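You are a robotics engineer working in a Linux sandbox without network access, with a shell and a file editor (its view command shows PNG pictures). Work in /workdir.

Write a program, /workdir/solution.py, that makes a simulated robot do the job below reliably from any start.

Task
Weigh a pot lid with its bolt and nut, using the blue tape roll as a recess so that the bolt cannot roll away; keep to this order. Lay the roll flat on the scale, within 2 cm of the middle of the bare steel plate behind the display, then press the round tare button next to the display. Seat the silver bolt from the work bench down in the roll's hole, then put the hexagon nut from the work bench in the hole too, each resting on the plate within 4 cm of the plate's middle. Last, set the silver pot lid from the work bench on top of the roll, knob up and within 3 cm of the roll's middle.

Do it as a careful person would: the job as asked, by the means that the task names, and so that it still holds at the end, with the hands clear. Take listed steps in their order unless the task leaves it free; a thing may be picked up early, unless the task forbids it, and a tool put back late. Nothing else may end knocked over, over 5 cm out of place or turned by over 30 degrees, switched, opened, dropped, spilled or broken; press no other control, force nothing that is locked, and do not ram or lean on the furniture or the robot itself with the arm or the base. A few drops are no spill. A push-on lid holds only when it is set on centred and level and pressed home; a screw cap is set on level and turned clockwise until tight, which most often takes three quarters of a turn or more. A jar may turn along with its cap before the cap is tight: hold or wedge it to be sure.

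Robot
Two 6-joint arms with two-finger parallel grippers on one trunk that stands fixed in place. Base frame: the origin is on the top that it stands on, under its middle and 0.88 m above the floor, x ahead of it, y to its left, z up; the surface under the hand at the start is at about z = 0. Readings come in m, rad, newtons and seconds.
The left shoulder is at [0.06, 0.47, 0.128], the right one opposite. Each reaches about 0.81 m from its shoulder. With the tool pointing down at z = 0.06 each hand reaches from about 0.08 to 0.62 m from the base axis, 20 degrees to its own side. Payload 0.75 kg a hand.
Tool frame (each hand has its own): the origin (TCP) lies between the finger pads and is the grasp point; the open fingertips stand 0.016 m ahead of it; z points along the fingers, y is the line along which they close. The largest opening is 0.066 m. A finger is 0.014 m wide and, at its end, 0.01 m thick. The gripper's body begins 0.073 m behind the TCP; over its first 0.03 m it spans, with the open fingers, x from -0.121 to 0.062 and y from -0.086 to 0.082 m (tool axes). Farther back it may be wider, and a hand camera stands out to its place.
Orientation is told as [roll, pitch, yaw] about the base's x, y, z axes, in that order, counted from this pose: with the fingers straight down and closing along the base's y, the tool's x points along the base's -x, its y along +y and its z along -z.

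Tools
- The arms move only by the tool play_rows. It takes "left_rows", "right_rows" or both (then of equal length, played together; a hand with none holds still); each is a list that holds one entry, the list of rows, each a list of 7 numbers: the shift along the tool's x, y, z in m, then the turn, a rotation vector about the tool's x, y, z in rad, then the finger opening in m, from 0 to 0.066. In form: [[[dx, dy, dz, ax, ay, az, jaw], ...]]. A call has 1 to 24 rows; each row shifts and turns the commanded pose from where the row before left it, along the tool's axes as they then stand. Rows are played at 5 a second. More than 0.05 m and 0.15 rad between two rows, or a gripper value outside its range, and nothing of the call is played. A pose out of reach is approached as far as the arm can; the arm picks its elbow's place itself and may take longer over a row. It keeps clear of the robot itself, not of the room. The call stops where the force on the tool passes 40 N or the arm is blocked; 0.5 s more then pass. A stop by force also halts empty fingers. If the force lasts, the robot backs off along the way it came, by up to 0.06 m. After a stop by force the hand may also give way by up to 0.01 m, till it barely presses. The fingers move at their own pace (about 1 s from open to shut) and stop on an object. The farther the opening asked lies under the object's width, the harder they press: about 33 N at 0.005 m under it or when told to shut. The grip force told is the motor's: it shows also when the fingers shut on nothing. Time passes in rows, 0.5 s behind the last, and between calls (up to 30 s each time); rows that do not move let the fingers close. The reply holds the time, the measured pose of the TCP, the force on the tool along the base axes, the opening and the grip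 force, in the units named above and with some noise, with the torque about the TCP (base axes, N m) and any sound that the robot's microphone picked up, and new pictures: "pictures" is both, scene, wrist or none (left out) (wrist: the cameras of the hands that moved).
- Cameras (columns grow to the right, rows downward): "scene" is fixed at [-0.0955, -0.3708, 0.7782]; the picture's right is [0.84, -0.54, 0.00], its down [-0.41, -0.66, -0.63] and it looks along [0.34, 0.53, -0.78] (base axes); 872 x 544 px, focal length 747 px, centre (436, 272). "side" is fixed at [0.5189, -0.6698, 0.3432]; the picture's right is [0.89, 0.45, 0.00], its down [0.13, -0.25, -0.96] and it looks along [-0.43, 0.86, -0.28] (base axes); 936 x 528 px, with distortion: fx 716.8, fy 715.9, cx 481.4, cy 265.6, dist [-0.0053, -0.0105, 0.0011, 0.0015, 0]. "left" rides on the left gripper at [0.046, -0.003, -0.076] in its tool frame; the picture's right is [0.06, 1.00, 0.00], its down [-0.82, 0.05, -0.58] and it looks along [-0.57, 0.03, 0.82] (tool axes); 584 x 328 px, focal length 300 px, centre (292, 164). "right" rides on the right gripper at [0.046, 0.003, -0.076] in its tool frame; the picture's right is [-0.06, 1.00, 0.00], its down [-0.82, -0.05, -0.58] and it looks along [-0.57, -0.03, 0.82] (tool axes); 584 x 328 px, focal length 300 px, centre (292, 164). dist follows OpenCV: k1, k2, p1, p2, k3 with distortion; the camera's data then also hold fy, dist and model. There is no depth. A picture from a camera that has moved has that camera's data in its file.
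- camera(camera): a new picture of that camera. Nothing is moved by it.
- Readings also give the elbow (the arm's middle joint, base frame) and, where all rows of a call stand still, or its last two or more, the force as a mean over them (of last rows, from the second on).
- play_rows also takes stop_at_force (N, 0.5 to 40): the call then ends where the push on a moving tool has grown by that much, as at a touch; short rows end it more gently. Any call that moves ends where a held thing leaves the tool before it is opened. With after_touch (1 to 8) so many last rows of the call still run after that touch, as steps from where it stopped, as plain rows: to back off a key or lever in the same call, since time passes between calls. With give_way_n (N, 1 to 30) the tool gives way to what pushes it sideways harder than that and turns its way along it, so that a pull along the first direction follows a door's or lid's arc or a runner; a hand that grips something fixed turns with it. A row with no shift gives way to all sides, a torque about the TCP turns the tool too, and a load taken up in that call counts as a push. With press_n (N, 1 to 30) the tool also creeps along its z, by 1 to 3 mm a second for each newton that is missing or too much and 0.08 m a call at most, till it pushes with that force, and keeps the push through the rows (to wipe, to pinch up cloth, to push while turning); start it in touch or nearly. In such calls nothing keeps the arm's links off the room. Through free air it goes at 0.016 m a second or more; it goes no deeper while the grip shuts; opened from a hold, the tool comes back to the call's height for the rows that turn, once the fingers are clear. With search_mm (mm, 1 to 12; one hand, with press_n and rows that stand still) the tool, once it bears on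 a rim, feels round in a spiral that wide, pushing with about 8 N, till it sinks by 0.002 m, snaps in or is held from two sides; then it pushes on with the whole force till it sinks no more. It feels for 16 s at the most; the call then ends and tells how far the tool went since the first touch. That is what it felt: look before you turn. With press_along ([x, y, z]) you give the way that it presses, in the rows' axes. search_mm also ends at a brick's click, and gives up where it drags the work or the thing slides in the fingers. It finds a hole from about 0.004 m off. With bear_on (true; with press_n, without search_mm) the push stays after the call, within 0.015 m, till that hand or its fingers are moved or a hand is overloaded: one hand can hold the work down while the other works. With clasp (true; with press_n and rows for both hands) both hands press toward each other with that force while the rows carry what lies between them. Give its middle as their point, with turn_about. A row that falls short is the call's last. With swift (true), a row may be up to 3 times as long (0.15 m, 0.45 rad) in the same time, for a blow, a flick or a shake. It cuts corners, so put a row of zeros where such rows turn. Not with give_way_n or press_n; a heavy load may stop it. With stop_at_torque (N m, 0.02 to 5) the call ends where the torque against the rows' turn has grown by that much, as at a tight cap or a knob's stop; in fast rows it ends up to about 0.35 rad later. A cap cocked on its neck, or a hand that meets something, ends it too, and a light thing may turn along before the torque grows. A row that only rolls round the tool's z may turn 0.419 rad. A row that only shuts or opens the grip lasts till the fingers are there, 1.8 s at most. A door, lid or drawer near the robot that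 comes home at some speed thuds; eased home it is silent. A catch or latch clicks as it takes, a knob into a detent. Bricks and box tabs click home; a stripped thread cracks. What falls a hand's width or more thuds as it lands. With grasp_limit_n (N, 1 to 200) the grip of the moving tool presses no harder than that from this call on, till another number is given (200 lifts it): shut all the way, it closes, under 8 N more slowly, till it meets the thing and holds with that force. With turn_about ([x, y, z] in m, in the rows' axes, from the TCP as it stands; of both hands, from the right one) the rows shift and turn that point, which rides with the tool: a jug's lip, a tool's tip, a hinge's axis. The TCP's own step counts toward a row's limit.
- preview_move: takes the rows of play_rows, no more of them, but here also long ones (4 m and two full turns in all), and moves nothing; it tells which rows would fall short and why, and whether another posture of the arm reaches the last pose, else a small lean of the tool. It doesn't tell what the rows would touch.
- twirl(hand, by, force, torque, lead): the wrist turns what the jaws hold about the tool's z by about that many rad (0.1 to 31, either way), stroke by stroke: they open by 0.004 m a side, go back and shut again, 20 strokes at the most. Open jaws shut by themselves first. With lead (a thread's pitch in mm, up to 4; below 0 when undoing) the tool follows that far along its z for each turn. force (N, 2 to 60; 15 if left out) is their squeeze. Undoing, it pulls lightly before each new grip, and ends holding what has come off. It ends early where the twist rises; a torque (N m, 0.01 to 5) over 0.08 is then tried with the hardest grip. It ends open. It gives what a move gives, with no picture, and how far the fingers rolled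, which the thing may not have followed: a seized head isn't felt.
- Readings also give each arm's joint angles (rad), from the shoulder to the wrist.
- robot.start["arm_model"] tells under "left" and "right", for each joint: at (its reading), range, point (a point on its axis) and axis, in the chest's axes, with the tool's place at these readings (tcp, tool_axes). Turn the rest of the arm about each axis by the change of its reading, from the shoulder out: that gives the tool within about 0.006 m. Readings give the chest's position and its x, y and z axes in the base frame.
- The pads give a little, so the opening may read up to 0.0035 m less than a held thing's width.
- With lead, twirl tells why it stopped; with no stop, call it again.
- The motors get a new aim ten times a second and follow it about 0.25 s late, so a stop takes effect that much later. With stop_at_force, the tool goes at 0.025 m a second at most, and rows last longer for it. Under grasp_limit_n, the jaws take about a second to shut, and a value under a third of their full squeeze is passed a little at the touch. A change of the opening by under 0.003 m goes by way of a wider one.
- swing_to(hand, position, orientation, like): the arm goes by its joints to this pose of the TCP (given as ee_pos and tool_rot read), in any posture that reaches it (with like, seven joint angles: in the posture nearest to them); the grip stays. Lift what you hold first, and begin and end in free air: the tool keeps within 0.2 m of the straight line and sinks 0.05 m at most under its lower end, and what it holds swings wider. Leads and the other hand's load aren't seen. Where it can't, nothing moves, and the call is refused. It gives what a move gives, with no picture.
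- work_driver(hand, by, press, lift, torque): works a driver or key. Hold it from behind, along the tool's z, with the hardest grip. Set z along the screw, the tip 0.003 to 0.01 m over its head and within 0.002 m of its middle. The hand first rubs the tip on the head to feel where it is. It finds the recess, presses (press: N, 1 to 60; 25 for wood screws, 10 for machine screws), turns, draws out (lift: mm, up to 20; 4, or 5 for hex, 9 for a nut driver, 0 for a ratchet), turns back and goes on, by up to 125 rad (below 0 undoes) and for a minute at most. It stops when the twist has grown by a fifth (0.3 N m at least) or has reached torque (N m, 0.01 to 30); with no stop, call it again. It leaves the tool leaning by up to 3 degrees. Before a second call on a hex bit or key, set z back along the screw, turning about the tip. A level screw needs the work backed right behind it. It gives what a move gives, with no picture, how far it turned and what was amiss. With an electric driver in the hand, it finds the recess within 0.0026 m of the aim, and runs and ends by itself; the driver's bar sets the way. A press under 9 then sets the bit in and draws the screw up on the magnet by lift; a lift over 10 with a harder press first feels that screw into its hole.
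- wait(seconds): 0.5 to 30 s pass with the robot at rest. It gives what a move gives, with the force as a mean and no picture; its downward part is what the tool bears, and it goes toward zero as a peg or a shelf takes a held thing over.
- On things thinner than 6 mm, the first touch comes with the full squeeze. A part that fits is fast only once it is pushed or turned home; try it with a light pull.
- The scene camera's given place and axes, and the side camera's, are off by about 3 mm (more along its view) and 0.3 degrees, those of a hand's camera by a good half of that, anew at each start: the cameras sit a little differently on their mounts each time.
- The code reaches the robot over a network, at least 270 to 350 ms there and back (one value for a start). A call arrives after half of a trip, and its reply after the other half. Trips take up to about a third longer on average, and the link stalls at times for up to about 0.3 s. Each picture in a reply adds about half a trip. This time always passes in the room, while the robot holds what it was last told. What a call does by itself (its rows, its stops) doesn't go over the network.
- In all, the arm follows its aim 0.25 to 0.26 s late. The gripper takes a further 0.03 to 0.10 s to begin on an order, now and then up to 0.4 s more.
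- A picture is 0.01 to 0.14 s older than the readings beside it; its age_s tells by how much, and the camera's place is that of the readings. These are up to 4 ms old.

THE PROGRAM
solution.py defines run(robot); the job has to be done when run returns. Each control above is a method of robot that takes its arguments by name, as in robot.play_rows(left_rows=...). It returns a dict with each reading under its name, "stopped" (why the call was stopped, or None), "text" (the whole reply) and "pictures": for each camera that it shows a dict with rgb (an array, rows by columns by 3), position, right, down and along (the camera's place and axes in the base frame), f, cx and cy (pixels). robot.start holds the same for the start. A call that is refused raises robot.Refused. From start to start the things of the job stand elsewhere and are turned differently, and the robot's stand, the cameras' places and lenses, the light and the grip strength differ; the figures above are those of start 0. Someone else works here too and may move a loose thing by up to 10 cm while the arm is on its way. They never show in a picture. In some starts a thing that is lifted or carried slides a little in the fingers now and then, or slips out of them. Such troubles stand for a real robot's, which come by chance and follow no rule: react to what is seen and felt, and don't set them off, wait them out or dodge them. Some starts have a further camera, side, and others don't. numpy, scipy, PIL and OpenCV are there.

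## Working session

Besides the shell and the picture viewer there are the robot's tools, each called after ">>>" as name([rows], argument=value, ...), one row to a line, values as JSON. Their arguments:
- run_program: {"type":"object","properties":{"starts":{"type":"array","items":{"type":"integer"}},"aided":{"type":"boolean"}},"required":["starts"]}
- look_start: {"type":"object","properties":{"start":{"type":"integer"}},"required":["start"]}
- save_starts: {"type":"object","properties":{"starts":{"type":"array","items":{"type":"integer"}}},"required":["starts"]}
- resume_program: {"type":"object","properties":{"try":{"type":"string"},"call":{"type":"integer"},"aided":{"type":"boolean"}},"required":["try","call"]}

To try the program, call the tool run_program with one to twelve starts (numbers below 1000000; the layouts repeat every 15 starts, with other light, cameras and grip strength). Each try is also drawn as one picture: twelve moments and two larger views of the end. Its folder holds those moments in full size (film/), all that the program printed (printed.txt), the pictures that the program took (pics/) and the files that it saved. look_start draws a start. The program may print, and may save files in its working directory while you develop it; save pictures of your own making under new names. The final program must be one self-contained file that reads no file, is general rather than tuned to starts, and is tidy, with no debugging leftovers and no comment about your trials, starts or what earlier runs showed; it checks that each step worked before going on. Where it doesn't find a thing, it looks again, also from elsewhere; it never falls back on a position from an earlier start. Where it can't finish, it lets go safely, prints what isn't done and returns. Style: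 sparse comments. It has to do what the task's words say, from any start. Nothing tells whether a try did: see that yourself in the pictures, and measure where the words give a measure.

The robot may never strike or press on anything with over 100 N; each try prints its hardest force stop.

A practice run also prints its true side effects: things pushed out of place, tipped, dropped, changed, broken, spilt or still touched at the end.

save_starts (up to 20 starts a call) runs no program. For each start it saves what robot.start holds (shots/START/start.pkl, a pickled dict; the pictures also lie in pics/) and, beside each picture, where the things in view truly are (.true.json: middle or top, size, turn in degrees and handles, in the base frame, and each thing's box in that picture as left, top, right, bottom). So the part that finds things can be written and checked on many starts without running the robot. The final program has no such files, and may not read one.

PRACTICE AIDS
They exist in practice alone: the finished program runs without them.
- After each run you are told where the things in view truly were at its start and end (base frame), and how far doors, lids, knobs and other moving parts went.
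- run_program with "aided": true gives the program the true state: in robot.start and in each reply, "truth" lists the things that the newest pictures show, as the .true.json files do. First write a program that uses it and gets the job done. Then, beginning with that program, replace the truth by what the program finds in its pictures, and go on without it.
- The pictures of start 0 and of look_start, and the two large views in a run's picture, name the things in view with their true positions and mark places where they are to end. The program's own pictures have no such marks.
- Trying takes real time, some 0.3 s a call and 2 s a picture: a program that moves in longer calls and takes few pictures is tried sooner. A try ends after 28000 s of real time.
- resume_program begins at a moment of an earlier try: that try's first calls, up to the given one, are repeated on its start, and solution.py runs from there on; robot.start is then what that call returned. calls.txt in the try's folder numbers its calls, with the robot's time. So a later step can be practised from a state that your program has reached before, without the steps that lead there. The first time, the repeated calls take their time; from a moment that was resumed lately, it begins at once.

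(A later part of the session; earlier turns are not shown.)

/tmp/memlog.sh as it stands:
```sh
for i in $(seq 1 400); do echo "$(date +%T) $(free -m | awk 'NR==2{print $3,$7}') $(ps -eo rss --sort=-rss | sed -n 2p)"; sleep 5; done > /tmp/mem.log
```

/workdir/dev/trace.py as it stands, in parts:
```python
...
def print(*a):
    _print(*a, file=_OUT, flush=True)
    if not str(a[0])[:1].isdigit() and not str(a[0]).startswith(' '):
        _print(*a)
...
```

>>> run_program(starts=[20026,31432,47138,58244,123471,234583,345694,456797,567908,678919,789030,890141])

```text
start 20026: the program ran to its end; ended at 356 s after 149 calls; force stops 0; side effects: none; picture: runs/032_start20026/film.png
truly, at the start (base frame, m): masking tape middle [0.332, -0.29, 0.013], turned -119.0 degrees; kitchen scale pan top [0.323, -0.081, 0.018], turned -90.0 degrees; kitchen scale tare button middle [0.219, -0.136, 0.019], slid to -0.0 (shut 0.0, open 0.002); bolt middle [0.182, -0.258, 0.009], turned 148.0 degrees; nut middle [0.208, 0.027, 0.004], turned 74.0 degrees; metal lid middle [0.35, 0.12, 0.031], turned -90.0 degrees; kitchen scale middle [0.305, -0.081, 0.009], turned -90.0 degrees; sanding block middle [0.27, 0.27, 0.015], turned -10.0 degrees; copper drum middle [0.588, -0.239, 0.072], turned -70.0 degrees; hand brush middle [0.4, 0.37, 0.039], turned -87.0 degrees
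truly, at the end (base frame, m): masking tape middle [0.321, -0.079, 0.031], turned -120.0 degrees; kitchen scale pan top [0.323, -0.081, 0.018], turned -90.0 degrees; kitchen scale tare button middle [0.219, -0.136, 0.019], slid to -0.0 (shut 0.0, open 0.002); bolt middle [0.321, -0.068, 0.027], turned -156.0 degrees; nut middle [0.324, -0.097, 0.022], turned 45.0 degrees; metal lid middle [0.322, -0.082, 0.058], turned -79.0 degrees; degreaser bottle trigger middle [0.375, 0.609, 0.18], turned to -0.0 degrees (shut 0.0, open 20.0); polish tin middle [0.265, 0.42, 0.014], turned -80.0 degrees; degreaser bottle middle [0.385, 0.58, 0.112], turned -70.0 degrees; hand brush middle [0.4, 0.37, 0.039], turned -87.0 degrees; sanding block middle [0.27, 0.27, 0.015], turned -10.0 degrees; index card middle [0.25, 0.6, 0.001], turned -86.0 degrees; ink pad middle [0.143, 0.625, 0.008], turned 0.0 degrees; copper drum middle [0.6, 0.39, 0.072], turned -90.0 degrees; steel parts dish middle [0.235, 0.76, 0.021], turned -90.0 degrees; kitchen scale middle [0.305, -0.081, 0.009], turned -90.0 degrees
truly, parts that move: kitchen scale tare button slides from 0 (shut) to 2 (open) mm: -0 at the start, -0 to 2 on the way, -0 at the end; degreaser bottle trigger turns from 0 (shut) to 20 (open) degrees: -0 at the start, -0 to -0 on the way, -0 at the end
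Done.

start 31432: the program ran to its end; ended at 381 s after 154 calls; force stops 0; side effects: none; picture: runs/032_start31432/film.png
truly, at the start (base frame, m): masking tape middle [0.34, -0.21, 0.013], turned -90.0 degrees; kitchen scale pan top [0.323, -0.031, 0.018], turned -90.0 degrees; kitchen scale tare button middle [0.219, -0.086, 0.019], slid to -0.0 (shut 0.0, open 0.002); bolt middle [0.231, -0.164, 0.009], turned -71.0 degrees; nut middle [0.211, 0.169, 0.004], turned -101.0 degrees; metal lid middle [0.35, 0.17, 0.031], turned -90.0 degrees; kitchen scale middle [0.305, -0.031, 0.009], turned -90.0 degrees; copper drum middle [0.588, -0.189, 0.072], turned -70.0 degrees; sanding block middle [0.27, 0.32, 0.015], turned -10.0 degrees; hand brush middle [0.4, 0.42, 0.039], turned -87.0 degrees; copper drum middle [0.62, -0.508, 0.072], turned -20.0 degrees
truly, at the end (base frame, m): masking tape middle [0.321, -0.032, 0.031], turned -89.0 degrees; kitchen scale pan top [0.323, -0.031, 0.018], turned -90.0 degrees; kitchen scale tare button middle [0.219, -0.086, 0.019], slid to -0.0 (shut 0.0, open 0.002); bolt middle [0.312, -0.024, 0.027], turned -152.0 degrees; nut middle [0.327, -0.047, 0.022], turned -134.0 degrees; metal lid middle [0.323, -0.032, 0.058], turned -90.0 degrees; polish tin middle [0.265, 0.47, 0.014], turned -80.0 degrees; sanding block middle [0.27, 0.32, 0.015], turned -10.0 degrees; hand brush middle [0.4, 0.42, 0.039], turned -87.0 degrees; degreaser bottle trigger middle [0.375, 0.659, 0.18], turned to -0.0 degrees (shut 0.0, open 20.0); degreaser bottle middle [0.385, 0.63, 0.112], turned -70.0 degrees; index card middle [0.25, 0.65, 0.001], turned -86.0 degrees; ink pad middle [0.143, 0.675, 0.008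], turned 0.0 degrees; copper drum middle [0.6, 0.44, 0.072], turned -90.0 degrees; copper drum middle [0.62, -0.508, 0.072], turned -20.0 degrees
truly, parts that move: kitchen scale tare button slides from 0 (shut) to 2 (open) mm: -0 at the start, -0 to 2 on the way, -0 at the end; degreaser bottle trigger turns from 0 (shut) to 20 (open) degrees: -0 at the start, -0 to -0 on the way, -0 at the end
roll: it is no longer there
Done.

start 47138: the program ran to its end; ended at 413 s after 167 calls; force stops 0; side effects: none; picture: runs/032_start47138/film.png
truly, at the start (base frame, m): masking tape middle [0.325, -0.176, 0.013], turned 85.0 degrees; kitchen scale pan top [0.323, 0.019, 0.018], turned -90.0 degrees; kitchen scale tare button middle [0.219, -0.036, 0.019], slid to -0.0 (shut 0.0, open 0.002); bolt middle [0.199, -0.139, 0.009], turned 7.0 degrees; nut middle [0.197, 0.189, 0.004], turned 179.0 degrees; metal lid middle [0.35, 0.22, 0.031], turned -90.0 degrees; kitchen scale middle [0.305, 0.019, 0.009], turned -90.0 degrees; copper drum middle [0.588, -0.139, 0.072], turned -70.0 degrees; sanding block middle [0.27, 0.37, 0.015], turned -10.0 degrees; hand brush middle [0.4, 0.47, 0.039], turned -87.0 degrees
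truly, at the end (base frame, m): masking tape middle [0.323, 0.021, 0.031], turned 104.0 degrees; kitchen scale pan top [0.323, 0.019, 0.018], turned -90.0 degrees; kitchen scale tare button middle [0.219, -0.036, 0.019], slid to -0.0 (shut 0.0, open 0.002); bolt middle [0.321, 0.028, 0.027], turned 28.0 degrees; nut middle [0.334, 0.008, 0.022], turned -180.0 degrees; metal lid middle [0.323, 0.02, 0.058], turned -90.0 degrees; sanding block middle [0.27, 0.37, 0.015], turned -10.0 degrees; polish tin middle [0.265, 0.52, 0.014], turned -80.0 degrees; hand brush middle [0.4, 0.47, 0.039], turned -87.0 degrees; degreaser bottle trigger middle [0.375, 0.709, 0.18], turned to -0.0 degrees (shut 0.0, open 20.0); degreaser bottle middle [0.385, 0.68, 0.112], turned -70.0 degrees; index card middle [0.25, 0.7, 0.001], turned -86.0 degrees; ink pad middle [0.143, 0.725, 0.008], turned 0.0 degrees; copper drum middle [0.6, 0.49, 0.072], turned -90.0 degrees; copper drum middle [0.62, -0.458, 0.072], turned -20.0 degrees
truly, parts that move: kitchen scale tare button slides from 0 (shut) to 2 (open) mm: -0 at the start, -0 to 2 on the way, -0 at the end; degreaser bottle trigger turns from 0 (shut) to 20 (open) degrees: -0 at the start, -0 to -0 on the way, -0 at the end
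nut: the grasp missed
Done.

start 58244: the program ran to its end; ended at 356 s after 150 calls; force stops 0; side effects: none; picture: runs/032_start58244/film.png
truly, at the start (base frame, m): masking tape middle [0.336, -0.199, 0.013], turned -172.0 degrees; kitchen scale pan top [0.323, -0.031, 0.018], turned -90.0 degrees; kitchen scale tare button middle [0.219, -0.086, 0.019], slid to -0.0 (shut 0.0, open 0.002); bolt middle [0.205, -0.23, 0.009], turned 49.0 degrees; nut middle [0.231, 0.217, 0.004], turned -2.0 degrees; metal lid middle [0.35, 0.17, 0.031], turned -90.0 degrees; kitchen scale middle [0.305, -0.031, 0.009], turned -90.0 degrees; copper drum middle [0.588, -0.189, 0.072], turned -70.0 degrees; sanding block middle [0.27, 0.32, 0.015], turned -10.0 degrees; copper drum middle [0.62, -0.508, 0.072], turned -20.0 degrees; hand brush middle [0.4, 0.42, 0.039], turned -87.0 degrees
truly, at the end (base frame, m): masking tape middle [0.321, -0.031, 0.031], turned -175.0 degrees; kitchen scale pan top [0.323, -0.031, 0.018], turned -90.0 degrees; kitchen scale tare button middle [0.219, -0.086, 0.019], slid to -0.0 (shut 0.0, open 0.002); bolt middle [0.32, -0.022, 0.027], turned 27.0 degrees; nut middle [0.33, -0.047, 0.022], turned 0.0 degrees; metal lid middle [0.321, -0.032, 0.058], turned -90.0 degrees; polish tin middle [0.265, 0.47, 0.014], turned -80.0 degrees; sanding block middle [0.27, 0.32, 0.015], turned -10.0 degrees; hand brush middle [0.4, 0.42, 0.039], turned -87.0 degrees; degreaser bottle trigger middle [0.375, 0.659, 0.18], turned to -0.0 degrees (shut 0.0, open 20.0); degreaser bottle middle [0.385, 0.63, 0.112], turned -70.0 degrees; index card middle [0.25, 0.65, 0.001], turned -86.0 degrees; ink pad middle [0.143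, 0.675, 0.008], turned 0.0 degrees; copper drum middle [0.6, 0.44, 0.072], turned -90.0 degrees; copper drum middle [0.62, -0.508, 0.072], turned -20.0 degrees
truly, parts that move: kitchen scale tare button slides from 0 (shut) to 2 (open) mm: -0 at the start, -0 to 2 on the way, -0 at the end; degreaser bottle trigger turns from 0 (shut) to 20 (open) degrees: -0 at the start, -0 to -0 on the way, -0 at the end
Done.

start 123471: the program ran to its end; ended at 381 s after 150 calls; force stops 0; side effects: none; picture: runs/032_start123471/film.png
truly, at the start (base frame, m): masking tape middle [0.33, -0.269, 0.013], turned 7.0 degrees; kitchen scale pan top [0.323, -0.081, 0.018], turned -90.0 degrees; kitchen scale tare button middle [0.219, -0.136, 0.019], slid to -0.0 (shut 0.0, open 0.002); bolt middle [0.198, -0.281, 0.009], turned 109.0 degrees; nut middle [0.215, 0.056, 0.004], turned 32.0 degrees; metal lid middle [0.372, 0.115, 0.031], turned -1.0 degrees; kitchen scale middle [0.305, -0.081, 0.009], turned -90.0 degrees; sanding block middle [0.27, 0.27, 0.015], turned -10.0 degrees; copper drum middle [0.62, -0.558, 0.072], turned -20.0 degrees; copper drum middle [0.588, -0.239, 0.072], turned -70.0 degrees; hand brush middle [0.4, 0.37, 0.039], turned -87.0 degrees
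truly, at the end (base frame, m): masking tape middle [0.32, -0.083, 0.031], turned 4.0 degrees; kitchen scale pan top [0.323, -0.081, 0.018], turned -90.0 degrees; kitchen scale tare button middle [0.219, -0.136, 0.019], slid to -0.0 (shut 0.0, open 0.002); bolt middle [0.317, -0.074, 0.027], turned 25.0 degrees; nut middle [0.327, -0.094, 0.022], turned -180.0 degrees; metal lid middle [0.322, -0.084, 0.058], turned -76.0 degrees; degreaser bottle trigger middle [0.375, 0.609, 0.18], turned to -0.0 degrees (shut 0.0, open 20.0); polish tin middle [0.265, 0.42, 0.014], turned -80.0 degrees; degreaser bottle middle [0.385, 0.58, 0.112], turned -70.0 degrees; hand brush middle [0.4, 0.37, 0.039], turned -87.0 degrees; sanding block middle [0.27, 0.27, 0.015], turned -10.0 degrees; index card middle [0.25, 0.6, 0.001], turned -86.0 degrees; ink pad middle [0.143, 0.625, 0.008], turned 0.0 degrees; copper drum middle [0.6, 0.39, 0.072], turned -90.0 degrees; rubber stamp middle [0.385, 0.73, 0.039], turned -90.0 degrees; steel parts dish middle [0.235, 0.76, 0.021], turned -90.0 degrees
truly, parts that move: kitchen scale tare button slides from 0 (shut) to 2 (open) mm: -0 at the start, -0 to 2 on the way, -0 at the end; degreaser bottle trigger turns from 0 (shut) to 20 (open) degrees: -0 at the start, -0 to -0 on the way, -0 at the end
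Done.

start 234583: the program ran to its end; ended at 424 s after 162 calls; force stops 0; side effects: none; picture: runs/032_start234583/film.png
truly, at the start (base frame, m): masking tape middle [0.331, -0.214, 0.013], turned -164.0 degrees; kitchen scale pan top [0.323, -0.031, 0.018], turned -90.0 degrees; kitchen scale tare button middle [0.219, -0.086, 0.019], slid to -0.0 (shut 0.0, open 0.002); bolt middle [0.213, -0.194, 0.009], turned 90.0 degrees; nut middle [0.237, 0.181, 0.004], turned 119.0 degrees; metal lid middle [0.35, 0.17, 0.031], turned -90.0 degrees; kitchen scale middle [0.305, -0.031, 0.009], turned -90.0 degrees; sanding block middle [0.27, 0.32, 0.015], turned -10.0 degrees; copper drum middle [0.588, -0.189, 0.072], turned -70.0 degrees; hand brush middle [0.4, 0.42, 0.039], turned -87.0 degrees
truly, at the end (base frame, m): masking tape middle [0.321, -0.032, 0.031], turned -165.0 degrees; kitchen scale pan top [0.323, -0.031, 0.018], turned -90.0 degrees; kitchen scale tare button middle [0.219, -0.086, 0.019], slid to -0.0 (shut 0.0, open 0.002); bolt middle [0.319, -0.024, 0.027], turned 26.0 degrees; nut middle [0.33, -0.048, 0.022], turned 120.0 degrees; metal lid middle [0.322, -0.034, 0.058], turned -90.0 degrees; polish tin middle [0.265, 0.47, 0.014], turned -80.0 degrees; sanding block middle [0.27, 0.32, 0.015], turned -10.0 degrees; hand brush middle [0.4, 0.42, 0.039], turned -87.0 degrees; degreaser bottle middle [0.385, 0.63, 0.112], turned -70.0 degrees; index card middle [0.25, 0.65, 0.001], turned -86.0 degrees; ink pad middle [0.143, 0.675, 0.008], turned 0.0 degrees; copper drum middle [0.6, 0.44, 0.072], turned -90.0 degrees; pot handle middle [0.046, 0.703, 0.008], turned -81.0 degrees; copper drum middle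 [0.62, -0.508, 0.072], turned -20.0 degrees
truly, parts that move: kitchen scale tare button slides from 0 (shut) to 2 (open) mm: -0 at the start, -0 to 2 on the way, -0 at the end; degreaser bottle trigger turns from 0 (shut) to 20 (open) degrees: -0 at the start, -0 to -0 on the way, -0 at the end
nut: it is no longer there
Done.

start 345694: the program ran to its end; ended at 367 s after 151 calls; force stops 0; side effects: none; picture: runs/032_start345694/film.png
truly, at the start (base frame, m): masking tape middle [0.324, -0.296, 0.013], turned -59.0 degrees; kitchen scale pan top [0.323, -0.081, 0.018], turned -90.0 degrees; kitchen scale tare button middle [0.219, -0.136, 0.019], slid to -0.0 (shut 0.0, open 0.002); bolt middle [0.192, -0.23, 0.009], turned 3.0 degrees; nut middle [0.232, 0.14, 0.004], turned 150.0 degrees; metal lid middle [0.35, 0.12, 0.031], turned -90.0 degrees; degreaser bottle trigger middle [0.375, 0.609, 0.18], turned to -0.0 degrees (shut 0.0, open 20.0); degreaser bottle middle [0.385, 0.58, 0.112], turned -70.0 degrees; hand brush middle [0.4, 0.37, 0.039], turned -87.0 degrees; copper drum middle [0.6, 0.39, 0.072], turned -90.0 degrees; polish tin middle [0.265, 0.42, 0.014], turned -80.0 degrees; copper drum middle [0.62, -0.558, 0.072], turned -20.0 degrees; index card middle [0.25, 0.6, 0.001], turned -86.0 degrees; copper drum middle [0.588, -0.239, 0.072], turned -70.0 degrees; sanding block middle [0.27, 0.27, 0.015], turned -10.0 degrees; small copper drum middle [0.61, 0.69, 0.06], turned -50.0 degrees
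truly, at the end (base frame, m): masking tape middle [0.323, -0.081, 0.031], turned -61.0 degrees; kitchen scale pan top [0.323, -0.081, 0.018], turned -90.0 degrees; kitchen scale tare button middle [0.219, -0.136, 0.019], slid to -0.0 (shut 0.0, open 0.002); bolt middle [0.321, -0.074, 0.027], turned 24.0 degrees; nut middle [0.337, -0.097, 0.022], turned 120.0 degrees; metal lid middle [0.322, -0.079, 0.058], turned -75.0 degrees; degreaser bottle trigger middle [0.375, 0.609, 0.18], turned to -0.0 degrees (shut 0.0, open 20.0); polish tin middle [0.265, 0.42, 0.014], turned -80.0 degrees; degreaser bottle middle [0.385, 0.58, 0.112], turned -70.0 degrees; hand brush middle [0.4, 0.37, 0.039], turned -87.0 degrees; sanding block middle [0.27, 0.27, 0.015], turned -10.0 degrees; index card middle [0.25, 0.6, 0.001], turned -86.0 degrees; ink pad middle [0.143, 0.625, 0.008], turned 0.0 degrees; pot handle middle [0.046, 0.653, 0.008], turned -81.0 degrees; copper drum middle [0.6, 0.39, 0.072], turned -90.0 degrees; rubber stamp middle [0.385, 0.73, 0.039], turned -90.0 degrees
truly, parts that move: kitchen scale tare button slides from 0 (shut) to 2 (open) mm: -0 at the start, -0 to 2 on the way, -0 at the end; degreaser bottle trigger turns from 0 (shut) to 20 (open) degrees: -0 at the start, -0 to -0 on the way, -0 at the end
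Done.

start 456797: the program ran to its end; ended at 377 s after 157 calls; force stops 0; side effects: none; picture: runs/032_start456797/film.png
truly, at the start (base frame, m): masking tape middle [0.311, -0.214, 0.013], turned -94.0 degrees; kitchen scale pan top [0.323, -0.031, 0.018], turned -90.0 degrees; kitchen scale tare button middle [0.219, -0.086, 0.019], slid to -0.0 (shut 0.0, open 0.002); bolt middle [0.191, -0.207, 0.009], turned -44.0 degrees; nut middle [0.24, 0.094, 0.004], turned 171.0 degrees; metal lid middle [0.35, 0.17, 0.031], turned -90.0 degrees; kitchen scale middle [0.305, -0.031, 0.009], turned -90.0 degrees; copper drum middle [0.588, -0.189, 0.072], turned -70.0 degrees; sanding block middle [0.27, 0.32, 0.015], turned -10.0 degrees; hand brush middle [0.4, 0.42, 0.039], turned -87.0 degrees; copper drum middle [0.62, -0.508, 0.072], turned -20.0 degrees; polish tin middle [0.265, 0.47, 0.014], turned -80.0 degrees; copper drum middle [0.6, 0.44, 0.072], turned -90.0 degrees
truly, at the end (base frame, m): masking tape middle [0.324, -0.034, 0.031], turned -81.0 degrees; kitchen scale pan top [0.323, -0.031, 0.018], turned -90.0 degrees; kitchen scale tare button middle [0.219, -0.086, 0.019], slid to -0.0 (shut 0.0, open 0.002); bolt middle [0.319, -0.026, 0.027], turned -154.0 degrees; nut middle [0.329, -0.05, 0.022], turned 166.0 degrees; metal lid middle [0.325, -0.034, 0.058], turned -89.0 degrees; polish tin middle [0.265, 0.47, 0.014], turned -80.0 degrees; hand brush middle [0.4, 0.42, 0.039], turned -87.0 degrees; sanding block middle [0.27, 0.32, 0.015], turned -10.0 degrees; degreaser bottle middle [0.385, 0.63, 0.112], turned -70.0 degrees; index card middle [0.25, 0.65, 0.001], turned -86.0 degrees; ink pad middle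 [0.143, 0.675, 0.008], turned 0.0 degrees; copper drum middle [0.6, 0.44, 0.072], turned -90.0 degrees; pot handle middle [0.046, 0.703, 0.008], turned -81.0 degrees; copper drum middle [0.62, -0.508, 0.072], turned -20.0 degrees
truly, parts that move: kitchen scale tare button slides from 0 (shut) to 2 (open) mm: -0 at the start, -0 to 2 on the way, -0 at the end
bolt: it is no longer there
Done.

start 567908: the program ran to its end; ended at 348 s after 148 calls; force stops 0; side effects: none; picture: runs/032_start567908/film.png
truly, at the start (base frame, m): masking tape middle [0.325, -0.176, 0.013], turned 85.0 degrees; kitchen scale pan top [0.323, 0.019, 0.018], turned -90.0 degrees; kitchen scale tare button middle [0.219, -0.036, 0.019], slid to -0.0 (shut 0.0, open 0.002); bolt middle [0.199, -0.139, 0.009], turned 7.0 degrees; nut middle [0.197, 0.189, 0.004], turned 179.0 degrees; metal lid middle [0.35, 0.22, 0.031], turned -90.0 degrees; kitchen scale middle [0.305, 0.019, 0.009], turned -90.0 degrees; copper drum middle [0.588, -0.139, 0.072], turned -70.0 degrees; sanding block middle [0.27, 0.37, 0.015], turned -10.0 degrees; hand brush middle [0.4, 0.47, 0.039], turned -87.0 degrees; copper drum middle [0.62, -0.458, 0.072], turned -20.0 degrees
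truly, at the end (base frame, m): kitchen scale pan top [0.323, 0.019, 0.018], turned -90.0 degrees; kitchen scale tare button middle [0.219, -0.036, 0.019], slid to -0.0 (shut 0.0, open 0.002); bolt middle [0.319, 0.027, 0.027], turned 31.0 degrees; nut middle [0.338, 0.004, 0.022], turned -165.0 degrees; metal lid middle [0.321, 0.018, 0.058], turned -90.0 degrees; sanding block middle [0.27, 0.37, 0.015], turned -10.0 degrees; hand brush middle [0.4, 0.47, 0.039], turned -87.0 degrees; polish tin middle [0.265, 0.52, 0.014], turned -80.0 degrees; degreaser bottle trigger middle [0.375, 0.709, 0.18], turned to -0.0 degrees (shut 0.0, open 20.0); degreaser bottle middle [0.385, 0.68, 0.112], turned -70.0 degrees; index card middle [0.25, 0.7, 0.001], turned -86.0 degrees; ink pad middle [0.143, 0.725, 0.008], turned 0.0 degrees; copper drum middle [0.6, 0.49, 0.072], turned -90.0 degrees; copper drum middle [0.62, -0.458, 0.072], turned -20.0 degrees
truly, parts that move: kitchen scale tare button slides from 0 (shut) to 2 (open) mm: -0 at the start, -0 to 2 on the way, -0 at the end; degreaser bottle trigger turns from 0 (shut) to 20 (open) degrees: -0 at the start, -0 to -0 on the way, -0 at the end
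Done.

start 678919: the program ran to its end; ended at 364 s after 149 calls; force stops 0; side effects: none; picture: runs/032_start678919/film.png
truly, at the start (base frame, m): masking tape middle [0.324, -0.296, 0.013], turned -59.0 degrees; kitchen scale pan top [0.323, -0.081, 0.018], turned -90.0 degrees; kitchen scale tare button middle [0.219, -0.136, 0.019], slid to -0.0 (shut 0.0, open 0.002); bolt middle [0.192, -0.23, 0.009], turned 3.0 degrees; nut middle [0.232, 0.14, 0.004], turned 150.0 degrees; metal lid middle [0.35, 0.12, 0.031], turned -90.0 degrees; kitchen scale middle [0.305, -0.081, 0.009], turned -90.0 degrees; sanding block middle [0.27, 0.27, 0.015], turned -10.0 degrees; hand brush middle [0.4, 0.37, 0.039], turned -87.0 degrees; copper drum middle [0.588, -0.239, 0.072], turned -70.0 degrees; copper drum middle [0.62, -0.558, 0.072], turned -20.0 degrees
truly, at the end (base frame, m): masking tape middle [0.32, -0.082, 0.031], turned -60.0 degrees; kitchen scale pan top [0.323, -0.081, 0.018], turned -90.0 degrees; kitchen scale tare button middle [0.219, -0.136, 0.019], slid to -0.0 (shut 0.0, open 0.002); bolt middle [0.318, -0.074, 0.027], turned 25.0 degrees; nut middle [0.332, -0.095, 0.022], turned 121.0 degrees; metal lid middle [0.32, -0.084, 0.058], turned -74.0 degrees; polish tin middle [0.265, 0.42, 0.014], turned -80.0 degrees; degreaser bottle middle [0.385, 0.58, 0.112], turned -70.0 degrees; hand brush middle [0.4, 0.37, 0.039], turned -87.0 degrees; sanding block middle [0.27, 0.27, 0.015], turned -10.0 degrees; index card middle [0.25, 0.6, 0.001], turned -86.0 degrees; ink pad middle [0.143, 0.625, 0.008], turned 0.0 degrees; copper drum middle [0.6, 0.39, 0.072], turned -90.0 degrees; rubber stamp middle [0.385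, 0.73, 0.039], turned -90.0 degrees; steel parts dish middle [0.235, 0.76, 0.021], turned -90.0 degrees; kitchen scale middle [0.305, -0.081, 0.009], turned -90.0 degrees
truly, parts that move: kitchen scale tare button slides from 0 (shut) to 2 (open) mm: -0 at the start, -0 to 2 on the way, -0 at the end
Done.

start 789030: the program ran to its end; ended at 350 s after 150 calls; force stops 0; side effects: none; picture: runs/032_start789030/film.png
truly, at the start (base frame, m): masking tape middle [0.34, -0.16, 0.013], turned -90.0 degrees; kitchen scale pan top [0.323, 0.019, 0.018], turned -90.0 degrees; kitchen scale tare button middle [0.219, -0.036, 0.019], slid to -0.0 (shut 0.0, open 0.002); bolt middle [0.228, -0.146, 0.009], turned 22.0 degrees; nut middle [0.237, 0.224, 0.004], turned 120.0 degrees; metal lid middle [0.35, 0.22, 0.031], turned -90.0 degrees; kitchen scale middle [0.305, 0.019, 0.009], turned -90.0 degrees; copper drum middle [0.588, -0.139, 0.072], turned -70.0 degrees; sanding block middle [0.27, 0.37, 0.015], turned -10.0 degrees; hand brush middle [0.4, 0.47, 0.039], turned -87.0 degrees; polish tin middle [0.265, 0.52, 0.014], turned -80.0 degrees
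truly, at the end (base frame, m): masking tape middle [0.322, 0.019, 0.031], turned -90.0 degrees; kitchen scale pan top [0.323, 0.019, 0.018], turned -90.0 degrees; kitchen scale tare button middle [0.219, -0.036, 0.019], slid to -0.0 (shut 0.0, open 0.002); bolt middle [0.32, 0.027, 0.027], turned 29.0 degrees; nut middle [0.336, 0.004, 0.022], turned 75.0 degrees; metal lid middle [0.322, 0.017, 0.058], turned -90.0 degrees; sanding block middle [0.27, 0.37, 0.015], turned -10.0 degrees; hand brush middle [0.4, 0.47, 0.039], turned -87.0 degrees; polish tin middle [0.265, 0.52, 0.014], turned -80.0 degrees; index card middle [0.25, 0.7, 0.001], turned -86.0 degrees; ink pad middle [0.143, 0.725, 0.008], turned 0.0 degrees; copper drum middle [0.6, 0.49, 0.072], turned -90.0 degrees; copper drum middle [0.62, -0.458, 0.072], turned -20.0 degrees
truly, parts that move: kitchen scale tare button slides from 0 (shut) to 2 (open) mm: -0 at the start, -0 to 2 on the way, -0 at the end
Done.

start 890141: the program ran to its end; ended at 402 s after 163 calls; force stops 0; side effects: none; picture: runs/032_start890141/film.png
truly, at the start (base frame, m): masking tape middle [0.327, -0.199, 0.013], turned 63.0 degrees; kitchen scale pan top [0.323, 0.019, 0.018], turned -90.0 degrees; kitchen scale tare button middle [0.219, -0.036, 0.019], slid to -0.0 (shut 0.0, open 0.002); bolt middle [0.206, -0.183, 0.009], turned -109.0 degrees; nut middle [0.239, 0.273, 0.004], turned 150.0 degrees; metal lid middle [0.356, 0.211, 0.031], turned 2.0 degrees; copper drum middle [0.588, -0.139, 0.072], turned -70.0 degrees; kitchen scale middle [0.305, 0.019, 0.009], turned -90.0 degrees; sanding block middle [0.27, 0.37, 0.015], turned -10.0 degrees; hand brush middle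 [0.4, 0.47, 0.039], turned -87.0 degrees; copper drum middle [0.62, -0.458, 0.072], turned -20.0 degrees
truly, at the end (base frame, m): masking tape middle [0.322, 0.018, 0.031], turned 63.0 degrees; kitchen scale pan top [0.323, 0.019, 0.018], turned -90.0 degrees; kitchen scale tare button middle [0.219, -0.036, 0.019], slid to -0.0 (shut 0.0, open 0.002); bolt middle [0.316, 0.024, 0.027], turned -151.0 degrees; nut middle [0.332, 0.0, 0.022], turned 121.0 degrees; metal lid middle [0.322, 0.017, 0.058], turned 6.0 degrees; sanding block middle [0.27, 0.37, 0.015], turned -10.0 degrees; hand brush middle [0.4, 0.47, 0.039], turned -87.0 degrees; polish tin middle [0.265, 0.52, 0.014], turned -80.0 degrees; degreaser bottle trigger middle [0.375, 0.709, 0.18], turned to -0.0 degrees (shut 0.0, open 20.0); degreaser bottle middle [0.385, 0.68, 0.112], turned -70.0 degrees; index card middle [0.25, 0.7, 0.001], turned -86.0 degrees; ink pad middle [0.143, 0.725, 0.008], turned 0.0 degrees; copper drum middle [0.6, 0.49, 0.072], turned -90.0 degrees; copper drum middle [0.62, -0.458, 0.072], turned -20.0 degrees
truly, parts that move: kitchen scale tare button slides from 0 (shut) to 2 (open) mm: -0 at the start, -0 to 2 on the way, -0 at the end; degreaser bottle trigger turns from 0 (shut) to 20 (open) degrees: -0 at the start, -0 to -0 on the way, -0 at the end
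Done.
```

```bash
cd /workdir && pkill -f memlog.sh; awk '{if($2>u)u=$2; if(a==""||$3<a)a=$3; if($4>r)r=$4} END{print "max used MB",u,"min avail MB",a,"max rss kB",r, NR}' /tmp/mem.log; cmp solution.py backup/solution_v3.py && echo same
python3 -c "
from PIL import Image
import glob
fs=sorted(glob.glob('runs/032_start567908/pics/*_left.png')+glob.glob('runs/032_start567908/pics/*_right.png'))
print(fs[-4:])
last=sorted(glob.glob('runs/032_start567908/film/*.png'))[-1]
S=Image.new('RGB',(1168,656))
for k,f in enumerate([fs[-4],fs[-3],fs[-1],last]):
    S.paste(Image.open(f).convert('RGB').resize((584,328)),(k%2*584,k//2*328))
S.save('/tmp/chk567.png')"
```

```text
same
['runs/032_start567908/pics/148_left.png', 'runs/032_start567908/pics/150_left.png', 'runs/032_start567908/pics/154_left.png', 'runs/032_start567908/pics/175_left.png']awk: fatal: cannot open file `/tmp/mem.log' for reading: No such file or directory
```

View /tmp/chk567.png

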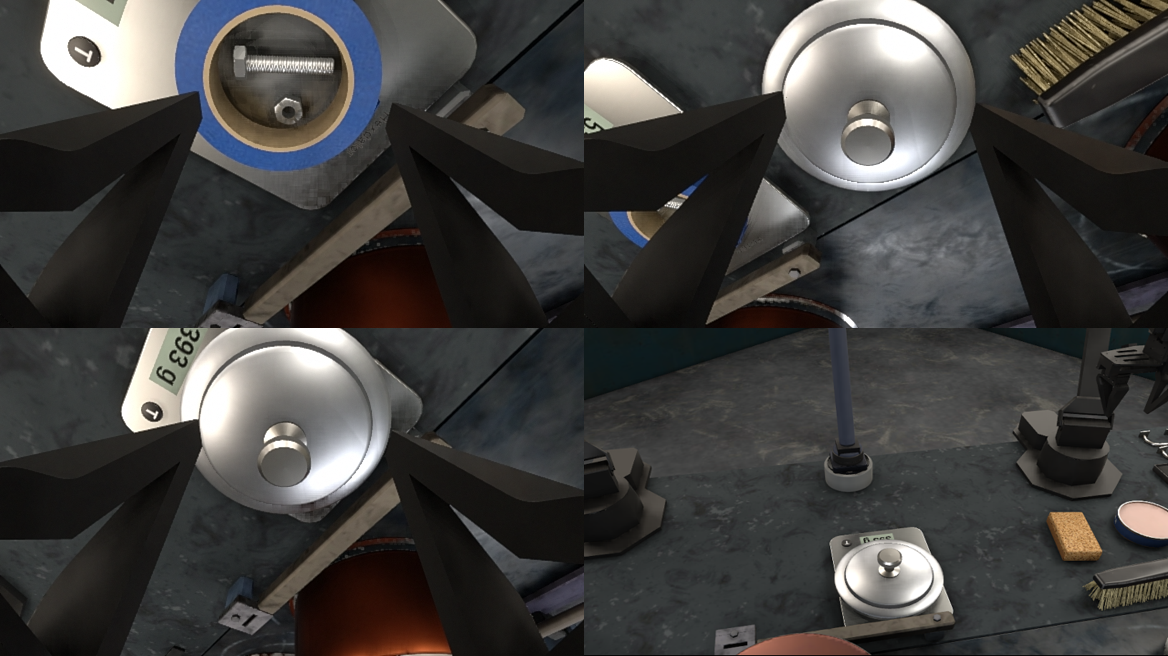

